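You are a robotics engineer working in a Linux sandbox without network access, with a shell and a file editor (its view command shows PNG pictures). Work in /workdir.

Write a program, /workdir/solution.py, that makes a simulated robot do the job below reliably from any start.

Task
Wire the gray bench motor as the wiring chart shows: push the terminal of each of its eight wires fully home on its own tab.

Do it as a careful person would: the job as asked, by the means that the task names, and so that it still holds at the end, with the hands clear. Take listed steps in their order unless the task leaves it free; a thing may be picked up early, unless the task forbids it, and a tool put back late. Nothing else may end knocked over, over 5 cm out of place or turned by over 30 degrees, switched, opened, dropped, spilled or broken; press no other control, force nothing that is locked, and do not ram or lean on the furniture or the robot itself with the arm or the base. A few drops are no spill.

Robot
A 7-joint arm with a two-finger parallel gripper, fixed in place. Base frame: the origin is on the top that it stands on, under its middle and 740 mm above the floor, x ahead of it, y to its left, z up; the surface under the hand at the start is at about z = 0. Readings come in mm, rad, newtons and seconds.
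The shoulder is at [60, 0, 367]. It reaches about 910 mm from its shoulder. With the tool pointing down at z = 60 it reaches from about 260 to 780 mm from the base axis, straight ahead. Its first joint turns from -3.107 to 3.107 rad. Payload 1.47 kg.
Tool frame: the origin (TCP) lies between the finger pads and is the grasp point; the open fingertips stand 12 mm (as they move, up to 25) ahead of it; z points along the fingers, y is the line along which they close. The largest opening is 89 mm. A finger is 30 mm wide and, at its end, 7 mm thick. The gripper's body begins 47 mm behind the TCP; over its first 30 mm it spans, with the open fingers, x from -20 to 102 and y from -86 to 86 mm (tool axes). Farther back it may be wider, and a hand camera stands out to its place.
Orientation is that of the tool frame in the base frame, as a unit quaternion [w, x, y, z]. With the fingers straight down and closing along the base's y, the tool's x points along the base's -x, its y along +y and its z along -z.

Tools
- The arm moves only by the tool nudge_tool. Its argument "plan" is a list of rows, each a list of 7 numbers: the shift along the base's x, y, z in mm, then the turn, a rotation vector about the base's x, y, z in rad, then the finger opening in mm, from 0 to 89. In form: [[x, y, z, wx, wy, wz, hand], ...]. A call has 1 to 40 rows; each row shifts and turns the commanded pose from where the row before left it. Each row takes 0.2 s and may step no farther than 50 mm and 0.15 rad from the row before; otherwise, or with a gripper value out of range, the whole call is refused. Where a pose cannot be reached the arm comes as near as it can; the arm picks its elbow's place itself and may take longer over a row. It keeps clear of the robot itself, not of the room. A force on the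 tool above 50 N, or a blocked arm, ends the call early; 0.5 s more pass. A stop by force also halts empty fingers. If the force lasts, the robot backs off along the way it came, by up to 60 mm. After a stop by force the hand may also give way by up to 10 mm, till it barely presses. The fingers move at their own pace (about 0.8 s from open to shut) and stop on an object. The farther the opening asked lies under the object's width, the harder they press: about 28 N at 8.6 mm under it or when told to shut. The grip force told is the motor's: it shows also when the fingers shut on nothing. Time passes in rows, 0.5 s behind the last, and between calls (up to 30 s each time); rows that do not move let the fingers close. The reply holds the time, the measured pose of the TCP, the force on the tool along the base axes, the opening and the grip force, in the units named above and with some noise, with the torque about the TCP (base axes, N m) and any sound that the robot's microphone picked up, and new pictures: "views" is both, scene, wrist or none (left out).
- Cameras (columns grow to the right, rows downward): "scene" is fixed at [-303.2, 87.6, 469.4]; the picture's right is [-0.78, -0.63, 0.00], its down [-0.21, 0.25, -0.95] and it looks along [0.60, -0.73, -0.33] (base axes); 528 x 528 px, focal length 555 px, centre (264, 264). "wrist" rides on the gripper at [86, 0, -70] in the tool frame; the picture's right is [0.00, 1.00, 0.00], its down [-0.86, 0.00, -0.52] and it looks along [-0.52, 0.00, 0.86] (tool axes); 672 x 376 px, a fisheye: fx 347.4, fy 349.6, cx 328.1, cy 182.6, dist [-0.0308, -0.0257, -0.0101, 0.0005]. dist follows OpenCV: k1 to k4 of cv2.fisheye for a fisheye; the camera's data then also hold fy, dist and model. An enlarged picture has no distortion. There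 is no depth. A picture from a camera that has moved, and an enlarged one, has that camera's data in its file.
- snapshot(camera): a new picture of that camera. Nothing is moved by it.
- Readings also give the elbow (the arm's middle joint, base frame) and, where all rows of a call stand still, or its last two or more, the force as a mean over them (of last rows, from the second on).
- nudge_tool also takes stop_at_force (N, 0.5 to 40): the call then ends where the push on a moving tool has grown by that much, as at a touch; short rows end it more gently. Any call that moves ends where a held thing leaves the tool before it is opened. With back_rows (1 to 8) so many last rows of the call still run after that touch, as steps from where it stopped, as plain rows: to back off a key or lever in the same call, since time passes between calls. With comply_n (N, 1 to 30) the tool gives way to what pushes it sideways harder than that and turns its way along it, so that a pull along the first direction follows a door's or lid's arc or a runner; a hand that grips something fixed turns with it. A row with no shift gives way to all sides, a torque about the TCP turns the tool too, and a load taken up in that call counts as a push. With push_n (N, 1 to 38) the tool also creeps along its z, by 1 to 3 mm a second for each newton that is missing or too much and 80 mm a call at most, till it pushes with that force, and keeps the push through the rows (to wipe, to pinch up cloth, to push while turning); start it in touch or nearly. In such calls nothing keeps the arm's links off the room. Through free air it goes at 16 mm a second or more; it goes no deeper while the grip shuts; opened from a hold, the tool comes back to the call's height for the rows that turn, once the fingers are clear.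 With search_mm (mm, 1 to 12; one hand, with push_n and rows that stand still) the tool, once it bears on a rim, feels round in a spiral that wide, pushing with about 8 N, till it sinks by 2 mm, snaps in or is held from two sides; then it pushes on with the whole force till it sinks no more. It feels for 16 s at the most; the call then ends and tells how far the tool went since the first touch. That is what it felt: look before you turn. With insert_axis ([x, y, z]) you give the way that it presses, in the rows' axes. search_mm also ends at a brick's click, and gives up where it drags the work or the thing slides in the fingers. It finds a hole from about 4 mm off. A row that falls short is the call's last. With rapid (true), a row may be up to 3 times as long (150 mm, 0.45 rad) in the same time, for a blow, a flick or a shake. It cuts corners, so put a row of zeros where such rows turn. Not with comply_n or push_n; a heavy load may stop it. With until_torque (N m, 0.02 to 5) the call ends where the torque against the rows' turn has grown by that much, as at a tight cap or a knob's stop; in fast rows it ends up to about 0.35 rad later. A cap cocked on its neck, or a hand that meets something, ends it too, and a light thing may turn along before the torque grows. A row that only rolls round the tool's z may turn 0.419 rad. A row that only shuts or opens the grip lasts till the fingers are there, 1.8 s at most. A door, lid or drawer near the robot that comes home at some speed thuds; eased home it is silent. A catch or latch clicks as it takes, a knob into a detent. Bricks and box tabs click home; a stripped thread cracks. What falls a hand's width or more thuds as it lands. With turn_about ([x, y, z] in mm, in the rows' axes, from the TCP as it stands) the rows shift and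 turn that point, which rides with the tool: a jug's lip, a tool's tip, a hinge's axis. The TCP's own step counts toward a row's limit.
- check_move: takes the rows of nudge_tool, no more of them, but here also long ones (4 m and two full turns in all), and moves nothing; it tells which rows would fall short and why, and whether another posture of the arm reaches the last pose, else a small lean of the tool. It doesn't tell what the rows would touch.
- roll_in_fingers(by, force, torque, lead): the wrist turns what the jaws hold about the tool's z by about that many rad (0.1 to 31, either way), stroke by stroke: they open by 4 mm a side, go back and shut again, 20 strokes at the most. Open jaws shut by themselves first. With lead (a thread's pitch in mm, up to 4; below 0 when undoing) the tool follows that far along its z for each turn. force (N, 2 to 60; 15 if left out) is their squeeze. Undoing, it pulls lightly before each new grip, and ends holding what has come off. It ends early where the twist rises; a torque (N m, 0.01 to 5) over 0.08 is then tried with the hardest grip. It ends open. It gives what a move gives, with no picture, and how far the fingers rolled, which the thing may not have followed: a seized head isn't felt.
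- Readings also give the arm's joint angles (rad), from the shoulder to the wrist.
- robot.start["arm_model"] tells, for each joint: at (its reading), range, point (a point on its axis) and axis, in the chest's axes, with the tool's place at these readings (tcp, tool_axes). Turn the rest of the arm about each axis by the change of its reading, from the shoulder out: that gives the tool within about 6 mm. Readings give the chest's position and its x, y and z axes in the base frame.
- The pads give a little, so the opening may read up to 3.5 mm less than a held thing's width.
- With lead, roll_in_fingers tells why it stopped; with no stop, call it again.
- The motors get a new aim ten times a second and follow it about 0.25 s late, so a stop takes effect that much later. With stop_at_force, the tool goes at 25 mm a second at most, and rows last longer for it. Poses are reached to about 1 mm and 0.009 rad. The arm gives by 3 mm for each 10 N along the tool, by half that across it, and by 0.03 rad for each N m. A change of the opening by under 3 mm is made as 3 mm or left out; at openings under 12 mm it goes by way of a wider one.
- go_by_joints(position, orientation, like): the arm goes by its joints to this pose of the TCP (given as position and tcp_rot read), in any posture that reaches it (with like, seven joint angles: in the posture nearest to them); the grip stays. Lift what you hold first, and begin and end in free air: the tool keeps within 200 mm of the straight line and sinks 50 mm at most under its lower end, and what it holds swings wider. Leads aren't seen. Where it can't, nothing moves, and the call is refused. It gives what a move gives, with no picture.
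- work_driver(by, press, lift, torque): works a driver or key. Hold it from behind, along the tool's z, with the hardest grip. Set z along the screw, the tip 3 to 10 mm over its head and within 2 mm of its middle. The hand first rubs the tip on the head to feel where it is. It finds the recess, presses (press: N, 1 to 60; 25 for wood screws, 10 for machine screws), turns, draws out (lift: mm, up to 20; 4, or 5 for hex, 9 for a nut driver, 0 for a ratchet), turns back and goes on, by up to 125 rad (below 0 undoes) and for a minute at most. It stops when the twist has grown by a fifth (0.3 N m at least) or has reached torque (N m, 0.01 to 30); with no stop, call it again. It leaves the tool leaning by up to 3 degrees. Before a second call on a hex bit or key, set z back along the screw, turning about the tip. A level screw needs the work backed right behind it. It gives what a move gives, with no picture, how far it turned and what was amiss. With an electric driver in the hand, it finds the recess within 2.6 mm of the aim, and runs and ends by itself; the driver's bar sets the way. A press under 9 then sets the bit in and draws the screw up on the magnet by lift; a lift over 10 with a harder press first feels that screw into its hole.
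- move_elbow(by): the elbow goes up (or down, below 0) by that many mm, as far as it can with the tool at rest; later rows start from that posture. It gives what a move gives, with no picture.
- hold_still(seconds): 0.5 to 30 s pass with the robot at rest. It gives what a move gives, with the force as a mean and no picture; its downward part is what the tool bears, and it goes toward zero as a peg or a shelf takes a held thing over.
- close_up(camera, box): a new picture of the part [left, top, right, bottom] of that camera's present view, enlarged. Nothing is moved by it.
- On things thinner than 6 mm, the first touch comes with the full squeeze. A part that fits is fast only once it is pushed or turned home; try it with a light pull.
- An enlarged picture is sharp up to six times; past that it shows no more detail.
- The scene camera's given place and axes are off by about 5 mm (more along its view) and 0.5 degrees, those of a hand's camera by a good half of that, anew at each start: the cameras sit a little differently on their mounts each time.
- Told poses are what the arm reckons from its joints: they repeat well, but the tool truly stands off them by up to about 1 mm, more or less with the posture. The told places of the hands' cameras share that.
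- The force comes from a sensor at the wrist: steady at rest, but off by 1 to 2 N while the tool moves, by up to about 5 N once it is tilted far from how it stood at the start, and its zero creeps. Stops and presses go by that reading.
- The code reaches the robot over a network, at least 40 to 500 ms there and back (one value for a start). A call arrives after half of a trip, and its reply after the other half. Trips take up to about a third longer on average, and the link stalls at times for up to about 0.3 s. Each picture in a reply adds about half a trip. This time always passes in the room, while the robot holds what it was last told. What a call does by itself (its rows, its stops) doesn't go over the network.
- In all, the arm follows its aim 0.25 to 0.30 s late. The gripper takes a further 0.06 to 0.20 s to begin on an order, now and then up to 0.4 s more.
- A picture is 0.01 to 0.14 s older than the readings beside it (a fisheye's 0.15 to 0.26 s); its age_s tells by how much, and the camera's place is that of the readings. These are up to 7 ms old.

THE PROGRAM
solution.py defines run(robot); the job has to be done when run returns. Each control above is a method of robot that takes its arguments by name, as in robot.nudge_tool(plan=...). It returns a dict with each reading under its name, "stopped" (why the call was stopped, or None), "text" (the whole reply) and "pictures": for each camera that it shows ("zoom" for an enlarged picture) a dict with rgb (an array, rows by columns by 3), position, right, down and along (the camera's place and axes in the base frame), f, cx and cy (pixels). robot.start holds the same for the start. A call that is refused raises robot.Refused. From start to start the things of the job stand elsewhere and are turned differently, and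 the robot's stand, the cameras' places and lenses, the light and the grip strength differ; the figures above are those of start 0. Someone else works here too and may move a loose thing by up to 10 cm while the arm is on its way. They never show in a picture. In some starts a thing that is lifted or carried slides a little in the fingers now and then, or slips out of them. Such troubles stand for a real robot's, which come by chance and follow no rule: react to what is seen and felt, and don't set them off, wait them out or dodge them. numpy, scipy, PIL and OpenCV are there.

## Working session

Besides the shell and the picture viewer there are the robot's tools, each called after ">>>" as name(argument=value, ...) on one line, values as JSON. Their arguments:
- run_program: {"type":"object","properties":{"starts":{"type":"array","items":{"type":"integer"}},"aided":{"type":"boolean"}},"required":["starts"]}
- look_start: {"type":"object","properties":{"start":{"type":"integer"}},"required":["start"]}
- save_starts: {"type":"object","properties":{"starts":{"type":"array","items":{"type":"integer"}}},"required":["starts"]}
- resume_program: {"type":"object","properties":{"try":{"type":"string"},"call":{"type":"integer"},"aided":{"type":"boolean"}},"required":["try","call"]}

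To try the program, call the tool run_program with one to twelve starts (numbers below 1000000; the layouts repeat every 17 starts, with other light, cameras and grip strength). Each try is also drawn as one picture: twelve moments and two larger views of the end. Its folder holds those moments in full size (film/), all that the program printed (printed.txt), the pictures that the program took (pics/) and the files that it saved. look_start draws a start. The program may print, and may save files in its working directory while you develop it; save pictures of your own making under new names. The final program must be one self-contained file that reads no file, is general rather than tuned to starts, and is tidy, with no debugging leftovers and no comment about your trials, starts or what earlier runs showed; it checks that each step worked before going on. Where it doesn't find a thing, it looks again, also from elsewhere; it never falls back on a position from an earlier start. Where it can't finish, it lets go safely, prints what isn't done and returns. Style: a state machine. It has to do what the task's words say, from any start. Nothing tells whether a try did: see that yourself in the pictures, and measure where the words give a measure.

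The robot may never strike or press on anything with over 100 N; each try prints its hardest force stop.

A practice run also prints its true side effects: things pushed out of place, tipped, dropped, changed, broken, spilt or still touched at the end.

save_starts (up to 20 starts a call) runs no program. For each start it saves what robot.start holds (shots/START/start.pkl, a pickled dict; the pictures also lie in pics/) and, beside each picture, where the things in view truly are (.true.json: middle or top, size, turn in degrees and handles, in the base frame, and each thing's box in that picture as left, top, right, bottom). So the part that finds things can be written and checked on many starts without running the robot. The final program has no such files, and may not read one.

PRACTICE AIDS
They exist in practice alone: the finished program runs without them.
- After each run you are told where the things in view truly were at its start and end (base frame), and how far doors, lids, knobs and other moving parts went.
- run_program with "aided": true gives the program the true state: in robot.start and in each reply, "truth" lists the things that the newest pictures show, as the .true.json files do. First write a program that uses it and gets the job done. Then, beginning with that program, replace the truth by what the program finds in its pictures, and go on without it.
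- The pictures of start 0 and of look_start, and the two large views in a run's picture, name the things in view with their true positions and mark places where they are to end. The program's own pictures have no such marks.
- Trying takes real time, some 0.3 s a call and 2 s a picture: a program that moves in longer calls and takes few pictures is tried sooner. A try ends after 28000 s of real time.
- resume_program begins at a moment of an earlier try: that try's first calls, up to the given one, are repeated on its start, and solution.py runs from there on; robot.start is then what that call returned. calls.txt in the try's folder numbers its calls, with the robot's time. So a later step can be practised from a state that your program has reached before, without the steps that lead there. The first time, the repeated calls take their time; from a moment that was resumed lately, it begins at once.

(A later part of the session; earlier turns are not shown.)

```bash
cd /workdir && sed -n 1080,1420p solution.py
```

```text
    def within_reach(self, pose):
        """This pose or, where it is out of reach, one nearer to the shoulder."""
        inward = self.frame.inverse()(SHOULDER) - pose.p
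        poses = (pose.shifted(share * inward) for share in (0, 0.05, 0.1, 0.2, 0.3))
        return next((pose for pose in poses if self.reaches(pose)), self.pose)

    def first_in_reach(self, tools):
        """The first of these poses to which the hand can come down and from which it can leave, or None."""
        barred = []
        for tool in tools:
            if all(np.linalg.norm(tool.p - other.p) + 300 * np.linalg.norm(turn_between(tool.R, other.R)) > 20
                   for other in barred):
                low, high = way_out(tool)
                if self.reaches(high, low, tool, low, high):
                    return tool
                barred.append(tool)
            if len(barred) > 12:
                break
        return None

    def follow(self, poses, **options):
        """Steps the commanded pose as from the first pose through the others; returns why it stopped."""
        rows = self.rows(poses)
        for first in range(0, len(rows), 40):
            self.reading = self.robot.nudge_tool(plan=rows[first:first + 40], **options)
            if self.reading['stopped'] or 'out of reach' in self.reading['text']:
                break
        return self.reading['stopped']

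    def move(self, *targets, opening=None, careful=False):
        """Goes through free air; a careful move is slow, and ends where the hand meets something or is held back."""
        self.opening = self.opening if opening is None else float(opening)
        pace, options = (5.0, {'stop_at_force': 6}) if careful else (30.0, {})
        for _ in range(3):
            stopped = self.follow(self.path(targets, pace), **options)
            if stopped:
                raise Blocked(stopped)
            if self.is_at(targets[-1]):
                return
            self.rest()
            nearest = int(np.argmin([np.linalg.norm(target.p - self.pose.p) for target in targets]))
            targets = targets[nearest:]
        raise Blocked('the arm fell short of its aim')

    def feel(self, target, force, pace=4.0):
        """Goes slowly toward the target; returns whether it met something on the way."""
        return bool(self.follow(self.path([target], pace), stop_at_force=force))

    def nudge(self, shift, pace=2.0, rotation=(0, 0, 0)):
        """Shifts and turns (rad) the commanded pose, also while the tool bears on something."""
        count = int(max(np.linalg.norm(shift) / pace, np.linalg.norm(rotation) / 0.1)) + 1
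        return self.follow([Pose().varied(np.r_[shift, rotation] * k / count) for k in range(count + 1)])

    def grip(self, opening):
        self.opening = min(opening, 89.0)
        self.nudge((0, 0, 0))

    def rest(self):
        self.reading = self.robot.hold_still(seconds=0.5)

    def raise_elbow(self):
        """Undoes the sideways drift of the elbow, which uses up the range of the joints. Needs free air."""
        joints = self.reading['joint angles']
        if abs(joints[2]) > 0.45:
            placed = self.frame @ self.pose
            like = [np.radians(bearing(placed.p - SHOULDER)), joints[1], 0, joints[3], 0, joints[5],
                    np.radians(self.twist(self.pose))]
            with contextlib.suppress(self.robot.Refused):
                self.reading = self.robot.go_by_joints(position=placed.p.tolist(), like=np.array(like).tolist(),
                                                       orientation=list(self.reading['tcp_rot']))

    # -- pictures

    def view(self, picture):
        camera = self.frame.inverse() @ self.told_camera(picture).varied(self.mount)
        return View(picture, camera, self.pose, self.width)

    def as_told(self, view):
        """The view in the base frame, without the correction of the camera's mount."""
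        camera = self.frame @ view.camera @ Pose().varied(self.mount).inverse()
        return View(view.picture, camera, self.frame @ view.tool, view.opening)

    def look(self, points):
        """An enlarged wrist picture that holds these points, taken with the arm at rest."""
        self.rest()
        return self.zoom(self.pose.inverse()(points))

    def zoom(self, points):
        """An enlarged wrist picture that holds these points of the tool frame."""
        whole = View(self.lens, self.eye.varied(self.mount))
        pixels, size = whole.project(points), np.array([whole.width, whole.height])
        half = np.clip(np.ptp(pixels, axis=0).max() / 2, 45, 200)
        middle = np.clip((pixels.min(0) + pixels.max(0)) / 2, [half, 30], size - [half, 30])
        reach = np.minimum(half, np.minimum(middle, size - middle))
        box = [int(value) for value in (*(middle - reach), *(middle + reach))]
        picture = self.robot.close_up(camera='wrist', box=box)['pictures']['zoom']
        # The places of camera and tool are each told with noise of their own, though the two are one body.
        camera, tool = self.frame.inverse() @ self.told_camera(picture), self.pose
        self.eye_readings.append(tool.inverse()(camera.p))
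        gap = camera.p - tool(np.mean(self.eye_readings, axis=0))
        return View(picture, camera.shifted(-gap / 2).varied(self.mount), tool.shifted(gap / 2), self.width)

    def look_from(self, pose, points):
        self.move(self.within_reach(pose), opening=89.0)
        return self.look(points)


# ---------------------------------------------------------------- the job

TRAVEL_HEIGHT = 450.0
PARKING_HEIGHT = 320.0
BOARD = corners((-10, 0, -62, 72, 45, 108))
WIRED_BOARD = corners((-35, 0, -62, 72, 45, 108))
BENCH = corners((-236, 0, -150, 150, 0, 20))
CHART = corners((215, 290, -190, 200, 150, 345))
FINGERS = corners((-15, 15, -20, 20, -10, 25))
BOARD_POSES = [Pose([-110, 0, 200], facing(0)), Pose([-75, -45, 120], facing(35)), Pose([-75, 55, 120], facing(-35)),
               Pose([-50, 5, 100], facing(0)), Pose([-55, 5, 90], facing(0, 25))]
FINGER_POSES = [Pose([x, y, 200], facing(0, -20)) for x, y in ((-150, 0), (-162, 23), (-139, -17))]
CHART_POSES = [Pose([-170, 0, 300], facing(0, 45)), Pose([-210, 0, 360], facing(0, 40)),
               Pose([-130, 30, 260], facing(-4, 55))]
SURVEY_POSES = [Pose([-52, -85, 220], facing(0, -25)), Pose([-52, 85, 220], facing(0, -25)),
                Pose([-195, 0, 195], facing(0, 7))]
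SURVEY_SHIFTS = [(0, 0, 0), (-20, -160, 0), (-20, 160, 0), (-130, -70, 0), (-130, 90, 0), (-10, 0, 40)]
INSPECTION_POSES = [Pose([-60, -50, 150], facing(35)), Pose([-60, 60, 150], facing(-35)),
                    Pose([-20, 0, 190], facing(0, -15))]
WIRING_ORDER = [2, 3, 1, 0, 5, 4, 6, 7]       # the lower row first, and in each row the inner wires first
PLUG, MOVE, FETCH = 'plug in', 'lay elsewhere', 'draw out by its wire'      # what a terminal is taken for
TERMINAL_GRASPS = 'sides', 'ends', 'sleeve'
TRIES_PER_WIRE = 16
RESEATS_PER_WIRE = 2
HITCHES = 16
DEAD_ENDS = 3
PUSH_LIMIT = 30.0
PUSH_HEIGHTS = (0.4, 1.5, 0.4, -1.0)
PUSH_STEP = np.array([3.5, 0, 0.7])           # it rises, since the arm sags as it pushes


class GiveUp(Exception):
    """The job cannot be finished."""


class Job:
    """The state machine: each state is a method that returns the next one."""

    def __init__(self, robot):
        self.robot, self.arm = robot, Arm(robot)
        self.palette = self.table = self.bench = None
        self.searches = self.dead_ends = 0
        self.seated = set()         # the tabs onto which a terminal was pushed
        self.inspected = set()      # those that were looked at afterward
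        self.confirmed = set()      # those that were then seen to be fully home
        self.carried = set()        # the tabs whose wire was taken over the others and not laid back
        self.loose = {}             # tab: pose of its terminal, as last seen
        self.tries = Counter()      # tab: times that the hand went for its terminal
        self.moves = Counter()      # tab: times that its terminal was laid down elsewhere
        self.jams = Counter()       # tab: times that its terminal did not go on
        self.reseats = Counter()    # tab: times that its terminal was pushed once more
        self.failures = Counter()   # (tab, kind of grasp): failures since the terminal was last moved
        self.grasps = {}            # tab: the grasp by which its terminal was last taken off the table
        self.tab = self.purpose = self.grasp = self.hold = self.home = self.skew = None

    def run(self):
        state, hitches = self.find_motor, 0
        while state:
            try:
                state = state()
            except Exception as trouble:        # whatever it is, the hand must not stay shut on a wire
                print(f'The step {state.__name__} did not work: {trouble}')
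                hitches += 1
                if isinstance(trouble, GiveUp) or hitches > HITCHES or self.palette is None:
                    state = self.give_up
                elif not self.holding or state == self.put_back:
                    state = self.let_go
                else:
                    state = self.put_back if state == self.set_down else self.set_down

    @property
    def holding(self):
        return self.hold is not None and self.arm.width > self.arm.opening + 2.5

    def give_up(self):
        for step in [self.set_down] * self.holding + [self.let_go, self.withdraw]:
                step()
        return self.stand_clear

    def stand_clear(self):
        arm = self.arm
        with contextlib.suppress(Blocked, self.robot.Refused):
            arm.move(arm.within_reach(arm.pose.at_height(max(arm.pose.p[2], PARKING_HEIGHT))), careful=True)
        return self.report

    def report(self):
        for tab, name in enumerate(TAB_NAMES):
            if tab not in self.seated:
                print(f'Not done: the {name} tab has no wire.')
            elif tab not in self.confirmed:
                print(f'Not sure: the terminal on the {name} tab was not seen to be fully home.')
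        if len(self.seated & self.confirmed) == len(TABS):
            print('All eight terminals are home.')

    # -- getting to know the bench

    def travel(self, place, yaw, tilt):
        """Goes high over everything on the bench, round the base, to a place in the base frame."""
        arm = self.arm
        first, last = bearing(arm.pose.p), bearing(place)
        radius = np.clip(min(np.linalg.norm(arm.pose.p[:2]), np.linalg.norm(place[:2])), 330, 480)
        arc = [Pose(turn('z', angle) @ [radius, 0, TRAVEL_HEIGHT], facing(yaw + angle - last))
               for angle in np.linspace(first, last, int(abs(last - first) / 20) + 2)]
        with contextlib.suppress(Blocked):
            arm.move(arc[0], opening=89.0)
        arm.raise_elbow()
        with contextlib.suppress(Blocked):
            arm.move(*arc, Pose([*place[:2], TRAVEL_HEIGHT], facing(yaw, tilt)))

    def board_near(self, place):
        """Looks at a place from several sides for the terminal board."""
        for side in np.roll((55, -55, 0), self.searches):
            eye = np.r_[place, 0] - turn('z', bearing(place) + side) @ [190, 0, 0]
            yaw = bearing(place) + (65 if side >= 0 else -65)
            self.travel(eye - facing(yaw, -20) @ self.arm.eye.p, yaw, -20)
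            frame = find_board(self.arm.look(np.r_[place, 0] + corners((-170, 170, -170, 170, 50, 50))))
            if frame:
                return frame
        return None

    def find_motor(self):
        arm, views, tried = self.arm, [], []
        arm.frame = Pose()
        ahead = bearing(arm.pose.p)
        for angle in (None, 0, -55, 55, -110, 110):
            if angle is not None:
                angle = float(np.clip(ahead + angle, -150, 150))
                self.travel(turn('z', angle) @ [400, 0, 0], angle + 75, -20)
                arm.rest()
            for camera in ('scene', 'wrist'):
                views.append(arm.view(self.robot.snapshot(camera=camera)['pictures'][camera]))
            for place in wire_fans(views):
                if all(np.linalg.norm(place - earlier) > 60 for earlier in tried):
                    tried.append(place)
                    frame = self.board_near(place)
                    if frame:
                        arm.frame = frame
                        return self.calibrate
        raise GiveUp('the motor was not found')

    def calibrate(self):
        """Measures the place of the tabs and, with it, how the wrist camera sits."""
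        arm, calibration, sightings, fingers = self.arm, Calibration(self.arm.frame), 0, []
        arm.move(BOARD_POSES[0].at_height(380))
        arm.raise_elbow()
        for pose in BOARD_POSES:
            sightings += calibration.add_board(arm.as_told(arm.look_from(pose, BOARD)))
            arm.frame, arm.mount = calibration.frame, calibration.mount
            if not sightings:
                break
        for pose in FINGER_POSES:
            arm.move(arm.within_reach(pose), opening=17.0)
            arm.rest()
            fingers.append(arm.as_told(arm.zoom(FINGERS)))
        if sightings >= 3 and calibration.add_fingers(fingers):
            arm.frame, arm.mount = calibration.frame, calibration.mount
            self.table = np.median(arm.look(BENCH).rgb.reshape(-1, 3), axis=0)
            return self.read_chart
        self.searches += 1
        if self.searches == 3:
            raise GiveUp('the tabs could not be measured')
        arm.move(BOARD_POSES[0].at_height(TRAVEL_HEIGHT), opening=89.0)
        arm.rest()
        return self.find_motor

    def read_chart(self):
        for pose in CHART_POSES:
            chart = read_swatches(self.arm.look_from(pose, CHART))
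            if chart:
                self.palette = Palette(*chart, self.table)
                return self.survey
        raise GiveUp('the chart could not be read')

    # -- choosing a terminal

    @property
    def due(self):
        """The tabs that may be wired next."""
        waiting = [tab for tab in WIRING_ORDER if tab not in self.seated]
        return [tab for tab in waiting if is_upper(tab) == is_upper(waiting[0])]

    def survey(self):
        """Finds the loose terminals, also any that has come off its tab again."""
        aside = np.array([-6, 10 * (-1) ** self.dead_ends, 0]) * self.dead_ends
        for shift in SURVEY_SHIFTS:
            region = BENCH + [*shift[:2], 0]
            views = [self.arm.look_from(pose.shifted(shift + aside), region) for pose in SURVEY_POSES]
            self.arm.raise_elbow()
            self.bench = Survey(views, self.palette, region)
            found = {tab: self.bench.terminal(tab) for tab in WIRING_ORDER}
            self.seated -= {tab for tab, (pose, agreement) in found.items()
                            if agreement > 0.55 and np.linalg.norm(pose.p - seat(tab).p) > 15}
            self.loose = {tab: pose for tab, (pose, _) in found.items() if pose and tab not in self.seated}
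            if any(tab in self.loose or tab in self.carried for tab in self.due):
                return self.choose
        raise GiveUp('a terminal was not found')

    def neighbours(self, tab):
        """The poses of all the other terminals."""
        poses = {**self.loose, **{other: seat(other) for other in self.seated}}
        return [pose for other, pose in poses.items() if other != tab]

    def wired_before(self, tab):
        """The poses that the terminals of the row below will have."""
        return [seat(other) for other in WIRING_ORDER if is_upper(other) < is_upper(tab)]

    def wires(self, tab):
        """Points of the terminal's own wire, and of all the others."""
        own = self.bench.points[tab]
        if tab in self.loose:
            own = own[np.linalg.norm(own[:, :2] - self.loose[tab].p[:2], axis=1) > 17]
        return own, np.vstack([wire for other, wire in enumerate(self.bench.points) if other != tab])

    @property
    def loops(self):
        """Points of the wires that hang from the tabs, unless the chosen wire runs over them."""
        on_top = self.tab in self.carried or self.loose[self.tab].p[2] > HANGING + 2
        points = np.vstack([np.empty((0, 3)), *(self.bench.points[tab] for tab in self.seated if not on_top)])
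        return points[points[:, 2] > HANGING]

    def possible_grasps(self, tab, purpose):
        terminal = self.loose.get(tab)
        if purpose == FETCH:
            return wire_grasps(self.bench.points[tab])
        if terminal is None:
            return []
        if purpose == PLUG:
            return side_grasps(terminal, (21.0, 25.5) if is_upper(tab) else (25.5,))
        return [*side_grasps(terminal, (18.0, 25.5, -4.0), (-32, -22, -12, 12, 22, 32)),
                *end_grasps(terminal), *sleeve_grasps(terminal)]

    def best_grasp(self, tab, purpose):
```

```bash
cd /workdir && sed -n 1420,1734p solution.py
```

```text
    def best_grasp(self, tab, purpose):
        """The best grasp for this purpose, or None if there is no room for any."""
        grasps = [grasp for grasp in self.possible_grasps(tab, purpose) if abs(self.arm.twist(grasp.tool)) < 155]
        if not grasps:
            return None
        points, middle = obstacles(self.neighbours(tab)), np.mean([grasp.tool.p for grasp in grasps], axis=0)
        own, foreign = (near(wire, middle, 70) for wire in self.wires(tab))
        for grasp in grasps:
            grasp.cost += crowding(grasp, own, foreign) + 90 * self.failures[tab, grasp.kind]
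            grasp.cost += 0.05 * abs(self.arm.twist(grasp.tool))

        def with_room():
            for grasp in sorted(grasps, key=lambda grasp: grasp.cost):
                room = clearance(grasp.tool, grasp.opening, points)
                if room >= CLEARANCE and (purpose != PLUG or plugging_tool(tab, grasp.hold, points)):
                    grasp.cost += 12 * max(5 - room, 0)
                    yield grasp
        grasps = sorted(itertools.islice(with_room(), 40), key=lambda grasp: grasp.cost)
        tool = self.arm.first_in_reach(grasp.tool for grasp in grasps)
        return next((grasp for grasp in grasps if grasp.tool is tool), None)

    def choose(self):
        """Picks the next terminal to plug in or, where it has no room for that, to lay down elsewhere."""
        tabs = [tab for tab in WIRING_ORDER if self.tries[tab] < TRIES_PER_WIRE]
        due = [tab for tab in tabs if tab in self.due]
        options = [(tab, MOVE, 200) for tab in tabs if tab in self.loose and tab not in due and self.gets_shut_in(tab)]
        for tab in self.carried.intersection(due):
            options += [(tab, PLUG, 130), (tab, MOVE, 90), (tab, FETCH, 300)]
        for limit, tab in itertools.product((170, 350, np.inf), due):
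            # A terminal that is hard to take is not put off, since the other wires would shut it in.
            misses = sum(self.failures[tab, kind] for kind in TERMINAL_GRASPS)
            options += [(tab, PLUG, limit + 120 * self.moves[tab]), (tab, FETCH, 100 * (misses - 1)),
                        (tab, MOVE, limit + 60 + 75 * misses - 40 * self.moves[tab]),
                        (tab, FETCH, limit - 200 + 150 * misses)]
        best_grasp = lru_cache(self.best_grasp)
        for tab, purpose, limit in options:
            grasp = limit > 0 and best_grasp(tab, purpose)
            if grasp and grasp.cost < limit:
                self.tab, self.purpose, self.grasp = tab, purpose, grasp
                return self.approach_wire if purpose == FETCH else self.approach
        self.dead_ends += 1
        if self.dead_ends > DEAD_ENDS:
            raise GiveUp('no way was found to take a terminal')
        return self.survey

    def gets_shut_in(self, tab):
        """Whether a terminal of the upper row had better be moved before the lower row is wired."""
        terminal = self.loose[tab]
        free = lies_free(terminal, tab, obstacles(self.wired_before(tab)), (0, 4, -4))
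        return self.tries[tab] < 3 and (not free or under_loops(terminal) > 8 * self.moves[tab])

    # -- taking it

    def approach(self):
        """Looks at the chosen terminal from close by and plans the grasp again from that."""
        arm, tab = self.arm, self.tab
        self.tries[tab] += 1
        low, high = way_out(self.grasp.tool)
        arm.move(high, opening=self.grasp.opening)
        arm.move(low, careful=True)
        view = arm.look(self.loose[tab].p + corners((-38, 38, -38, 38, 0, 0)))
        terminal = self.bench.refine(tab, self.loose[tab], view)
        if terminal is None:
            return self.withdraw
        self.loose[tab] = terminal
        self.bench.narrow(view)
        self.grasp = self.purpose == PLUG and self.best_grasp(tab, PLUG)
        if not self.grasp:
            self.purpose, self.grasp = MOVE, self.best_grasp(tab, MOVE)
        if not self.grasp:
            return self.withdraw
        if np.linalg.norm(turn_between(low.R, self.grasp.tool.R)) > 0.3:
            arm.move(high, way_out(self.grasp.tool)[1])
        return self.part_wires

    def approach_wire(self):
        """Comes down to just above the place at which the chosen terminal's wire is to be pinched."""
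        tool = self.grasp.tool
        self.tries[self.tab] += 1
        low, high = way_out(tool)
        self.arm.move(high, opening=self.grasp.opening)
        self.arm.move(low, tool @ Pose([0, 0, -12]), careful=True)
        return self.pick

    def part_wires(self):
        """Comes down to just above the terminal, pushing aside the wires that hang over it."""
        arm, grasp = self.arm, self.grasp
        way = sweep(grasp, self.loose[self.tab], self.loops, obstacles(self.neighbours(self.tab)))
        if way:
            start, end = way
            low, high = way_out(start)
            arm.move(way_out(grasp.tool)[1], high)
            arm.grip(SHUT)
            arm.move(low, start, end, careful=True)
            arm.grip(grasp.opening)
        else:
            arm.move(way_out(grasp.tool)[0], grasp.tool @ Pose([0, 0, -12]), opening=grasp.opening, careful=True)
        return self.pick

    def pick(self):
        """Comes down round the terminal, feeling for what lies under the fingers, and shuts them."""
        arm, grasp = self.arm, self.grasp
        self.failures[self.tab, grasp.kind] += 1
        arm.rest()
        if grasp.kind == 'ends':
            # Bearing down a little keeps the wire from lifting a finger over the barrel.
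            arm.feel(grasp.tool.shifted([0, 0, -1.2]), 8, 2)
        elif grasp.kind != 'sleeve' and finger_height(grasp.tool, grasp.opening) > 1.2:
            arm.feel(grasp.tool, 8, 2)
        else:
            if not arm.feel(grasp.tool.shifted([0, 0, 1.5]), 4, 3):
                arm.feel(grasp.tool.shifted([0, 0, -3.5]), 3, 0.5)
            arm.nudge([0, 0, FLOOR_GAP])
        depth = arm.pose.inverse()(grasp.tool(grasp.hold.p))[2]
        if depth > max(fingertip(2 * HALF_WIDTH) + 1.1, grasp.hold.p[2] + 2.5 * (grasp.kind == 'sleeve')):
            return self.withdraw
        arm.grip(grasp.squeeze)
        if not grasp.fits(arm.width):
            return self.let_go
        if self.purpose == FETCH:
            return self.draw_out
        self.hold = Pose([grasp.hold.p[0], 0, depth], grasp.hold.R)
        self.grasps[self.tab] = grasp
        if arm.width > 2 * HALF_WIDTH + 1.2 or depth > fingertip(2 * HALF_WIDTH) + 0.3:
            self.purpose = MOVE     # held askew or by its very top, it would not stand the push
        return self.lift if self.purpose == PLUG else self.set_down

    def forget_misses(self):
        """Where a terminal has been moved to, each way of taking it is worth a new try."""
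        for kind in TERMINAL_GRASPS:
            self.failures[self.tab, kind] = 0

    def draw_out(self):
        """Drags the terminal away from the motor by its wire, as far as that has slack."""
        arm, start = self.arm, self.arm.pose
        arm.feel(start.shifted([-10, 0, 20]), 3)
        if arm.feel(start.shifted([-80, 0, 25]), 3, 3):
            arm.nudge([6, 0, 0])
        arm.feel(arm.pose.shifted([0, 0, 8 - finger_height(arm.pose, 17)]), 3)
        self.forget_misses()
        return self.let_go

    def resting_tools(self):
        """Places for the hand at which the terminal that it holds comes to lie free, the best first."""
        tab, terminal, opening = self.tab, self.loose[self.tab], self.grasp.opening
        others = self.neighbours(tab)
        now, later = obstacles(others), obstacles(others + self.wired_before(tab))

        def extra_cost(pose):
            unmoved = self.purpose != PLUG and np.linalg.norm(pose.p - terminal.p) < 12 * (1 + self.moves[tab])
            return 100 * unmoved + 8 * is_upper(tab) * max(under_loops(pose) + 12, 0)
        for poses in resting_places(terminal, *self.wires(tab), now[len(MOTOR_POINTS):], extra_cost):
            tool = laying_tool(poses[0], self.hold, opening)
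            if (abs(self.arm.twist(tool)) < 160 and all(lies_free(pose, tab, later) for pose in poses)
                    and clearance(tool, opening, now) >= 2 * CLEARANCE):
                yield tool

    def set_down(self):
        arm = self.arm
        rest = arm.first_in_reach(self.resting_tools()) or self.grasp.tool
        height = max(arm.pose.p[2] + 12, (TABS[self.tab, 2] + 50) * (self.tab in self.carried))
        arm.move(raised_to(arm.pose, height), raised_to(rest, height), rest @ Pose([0, 0, -8]), careful=True)
        arm.feel(rest, 4, 3)
        if self.holding:
            self.carried.discard(self.tab)
        self.moves[self.tab] += 1
        self.forget_misses()
        return self.let_go

    def put_back(self):
        """Returns to where the terminal was taken, which slackens whatever wire holds the hand back."""
        self.arm.feel(raised_to(self.grasp.tool, self.arm.pose.p[2]), 6)
        self.arm.feel(self.grasp.tool, 4, 3)
        return self.let_go

    def let_go(self):
        arm = self.arm
        arm.grip(max(17.0, arm.opening, arm.width + 6 * arm.squeezing))
        self.hold = None
        return self.withdraw

    def withdraw(self):
        arm = self.arm
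        if arm.pose.p[2] < CLEAR_HEIGHT - 10:
            low, high = way_out(arm.pose)
            arm.move(low if low.p[2] < CLEAR_HEIGHT and arm.reaches(low) else high, careful=True)
            arm.move(high)
        row_done = len(self.due) == 4 and self.seated != self.inspected
        return self.inspect if row_done or not self.due else self.survey

    # -- plugging it in

    def check_hold(self, then):
        """Measures how the terminal sits in the fingers, and goes on only if it can be plugged in like that."""
        arm = self.arm
        view = arm.look((arm.pose @ self.hold)(corners((-26, 24, -17, 17, -6, 6))))
        if not self.holding:
            return self.let_go
        hold = measure_hold(view, self.hold)
        if hold is None:
            return self.set_down
        self.hold, self.home = hold, plugging_tool(self.tab, hold, obstacles(self.neighbours(self.tab)))
        return then if self.home else self.set_down

    def lift(self):
        """Draws the terminal out from under the wires that hang there, so that none of them is taken along."""
        raised = self.arm.pose @ Pose([0, 0, -8])
        aside = sidestep(raised, self.loops, obstacles(self.neighbours(self.tab)), 58, 46)
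        self.arm.move(raised, aside, aside @ Pose([0, 0, -22]), careful=True)
        return self.check_hold(self.carry)

    def carry(self):
        """Takes the terminal high over the other wires to just before its tab."""
        arm, home = self.arm, self.home
        self.carried.add(self.tab)
        over = home.shifted([-48, 0, 28])
        if arm.pose.p[0] < -90:
            # Far from the motor the wire has no slack for going straight up.
            raised = arm.pose.shifted((over.p - arm.pose.p) * [0.25, 0.25, 1])
        else:
            raised = arm.pose @ Pose([0, 0, arm.pose.p[2] - over.p[2]])
        arm.move(raised, over, home.shifted([-28, 0, 20]), home.shifted([-21, 0, 0]), careful=True)
        return self.check_hold(self.push)

    def press(self, home):
        """Pushes in steps, giving way to the sides, till the terminal snaps on; returns whether it then holds."""
        arm = self.arm
        arm.nudge(home.p - arm.pose.p)
        aim, lean, snapped = home.p, np.zeros(3), False
        for _ in range(12):
            snapped, force = snapped or 'snap' in str(arm.reading.get('heard')), arm.force
            short = home.p[0] - arm.pose.p[0]
            if -force[0] > (16 if snapped else 12 if short > 8.5 else PUSH_LIMIT) or short < -6:
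                break
            step, error = PUSH_STEP + force * [0, 0.3, 0.3], turn_between(arm.pose.R, home.R)
            arm.nudge(step, 1.5, error)
            aim, lean = aim + step, lean + error
        arm.nudge(arm.pose.p - aim, 4, -lean)
        short = home.p[0] - arm.pose.p[0]
        before, zero = arm.pose.p[0], arm.force[0]
        arm.nudge([-3.5, 0, 0], 4)
        pull, given = arm.force[0] - zero, before - arm.pose.p[0]
        arm.nudge([3.5, 0, 0], 4)
        return pull > 2 and given < 1 and (short < 4 if snapped else abs(short) < 1.5)

    def push(self):
        """Pushes the terminal onto its tab; one that jams is tried from another height, or taken anew."""
        arm, tab = self.arm, self.tab
        home = self.home.shifted([0, 0, PUSH_HEIGHTS[self.jams[tab] % len(PUSH_HEIGHTS)]])
        arm.move(home.shifted([-14, 0, 0]), careful=True)
        arm.rest()
        if self.press(home):
            self.seated.add(tab)
            return self.release
        self.jams[tab] += 1
        slid = arm.pose.p[0] > home.p[0] + 2.5
        arm.feel(self.home.shifted([-21, 0, 0]), 25)
        return self.check_hold(self.set_down if slid or self.jams[tab] % 3 == 0 else self.push)

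    def release(self):
        """Lets go and leaves backward, from under the upper tabs."""
        arm = self.arm
        arm.grip(17.0)
        self.hold = None
        self.inspected.discard(self.tab)
        self.confirmed.discard(self.tab)
        at = arm.pose.shifted([min(-30 - arm.pose.p[0], -4), 0, 3])
        arm.move(at, at @ Pose([0, 0, -10]), at.shifted([-20, 0, 0]) @ Pose([0, 0, -35]), careful=True)
        return self.withdraw

    # -- checking the work

    def inspect(self):
        """Looks at the wired tabs from three sides for a terminal that sits askew or not fully home."""
        views = [self.arm.look_from(pose, WIRED_BOARD) for pose in INSPECTION_POSES]
        found = {tab: measure_seat(views, seat(tab)) for tab in sorted(self.seated)}
        depth = max(np.median([pose.p[0] for pose in found.values() if pose] or [0]), -HALF_LENGTH - 1)
        self.inspected = set(self.seated)
        self.confirmed = {tab for tab, pose in found.items() if pose and np.hypot(*attitude(pose)[:2]) < 4.5
                          and depth - pose.p[0] < (0.8 if self.reseats[tab] or tab in self.confirmed else 0.5)}
        for tab, pose in found.items():
            home = reseating_tool(tab, obstacles(self.neighbours(tab)))
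            if tab not in self.confirmed and home and self.reseats[tab] < RESEATS_PER_WIRE:
                self.tab, self.home, self.skew = tab, home, attitude(pose)[0] if pose else 0.0
                return self.reseat
        return self.survey if self.due else self.stand_clear

    def reseat(self):
        """Takes a terminal on its tab once more, sets it straight and pushes it home."""
        arm, home, foot = self.arm, self.home, Pose(TABS[self.tab])
        self.reseats[self.tab] += 1
        self.inspected.discard(self.tab)
        around = foot @ Pose([-1.5, 0, 0], turn('z', self.skew)) @ foot.inverse() @ home
        behind = around.shifted([-7, 0, 0])
        low, high = way_out(behind)
        arm.move(high, opening=19.0)
        arm.move(low, behind, around, careful=True)
        arm.grip(0.0)
        if arm.width < 5:
            return self.release
        arm.feel(home.shifted([-1, 0, 0]), 25)
        return self.release if self.reseats[self.tab] == 1 and self.press(home) else self.unplug

    def unplug(self):
        """Draws a terminal that will not go fully home off its tab, to plug it in anew."""
        tab = self.tab
        self.seated.discard(tab)
        self.grasp, self.purpose, self.hold = self.grasps[tab], PLUG, self.home.inverse() @ seat(tab)
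        self.loose[tab] = self.grasp.tool @ self.grasp.hold
        self.arm.feel(self.home.shifted([-30, 0, 0]), 30, 3)
        return self.check_hold(self.carry)


def run(robot):
    Job(robot).run()
```

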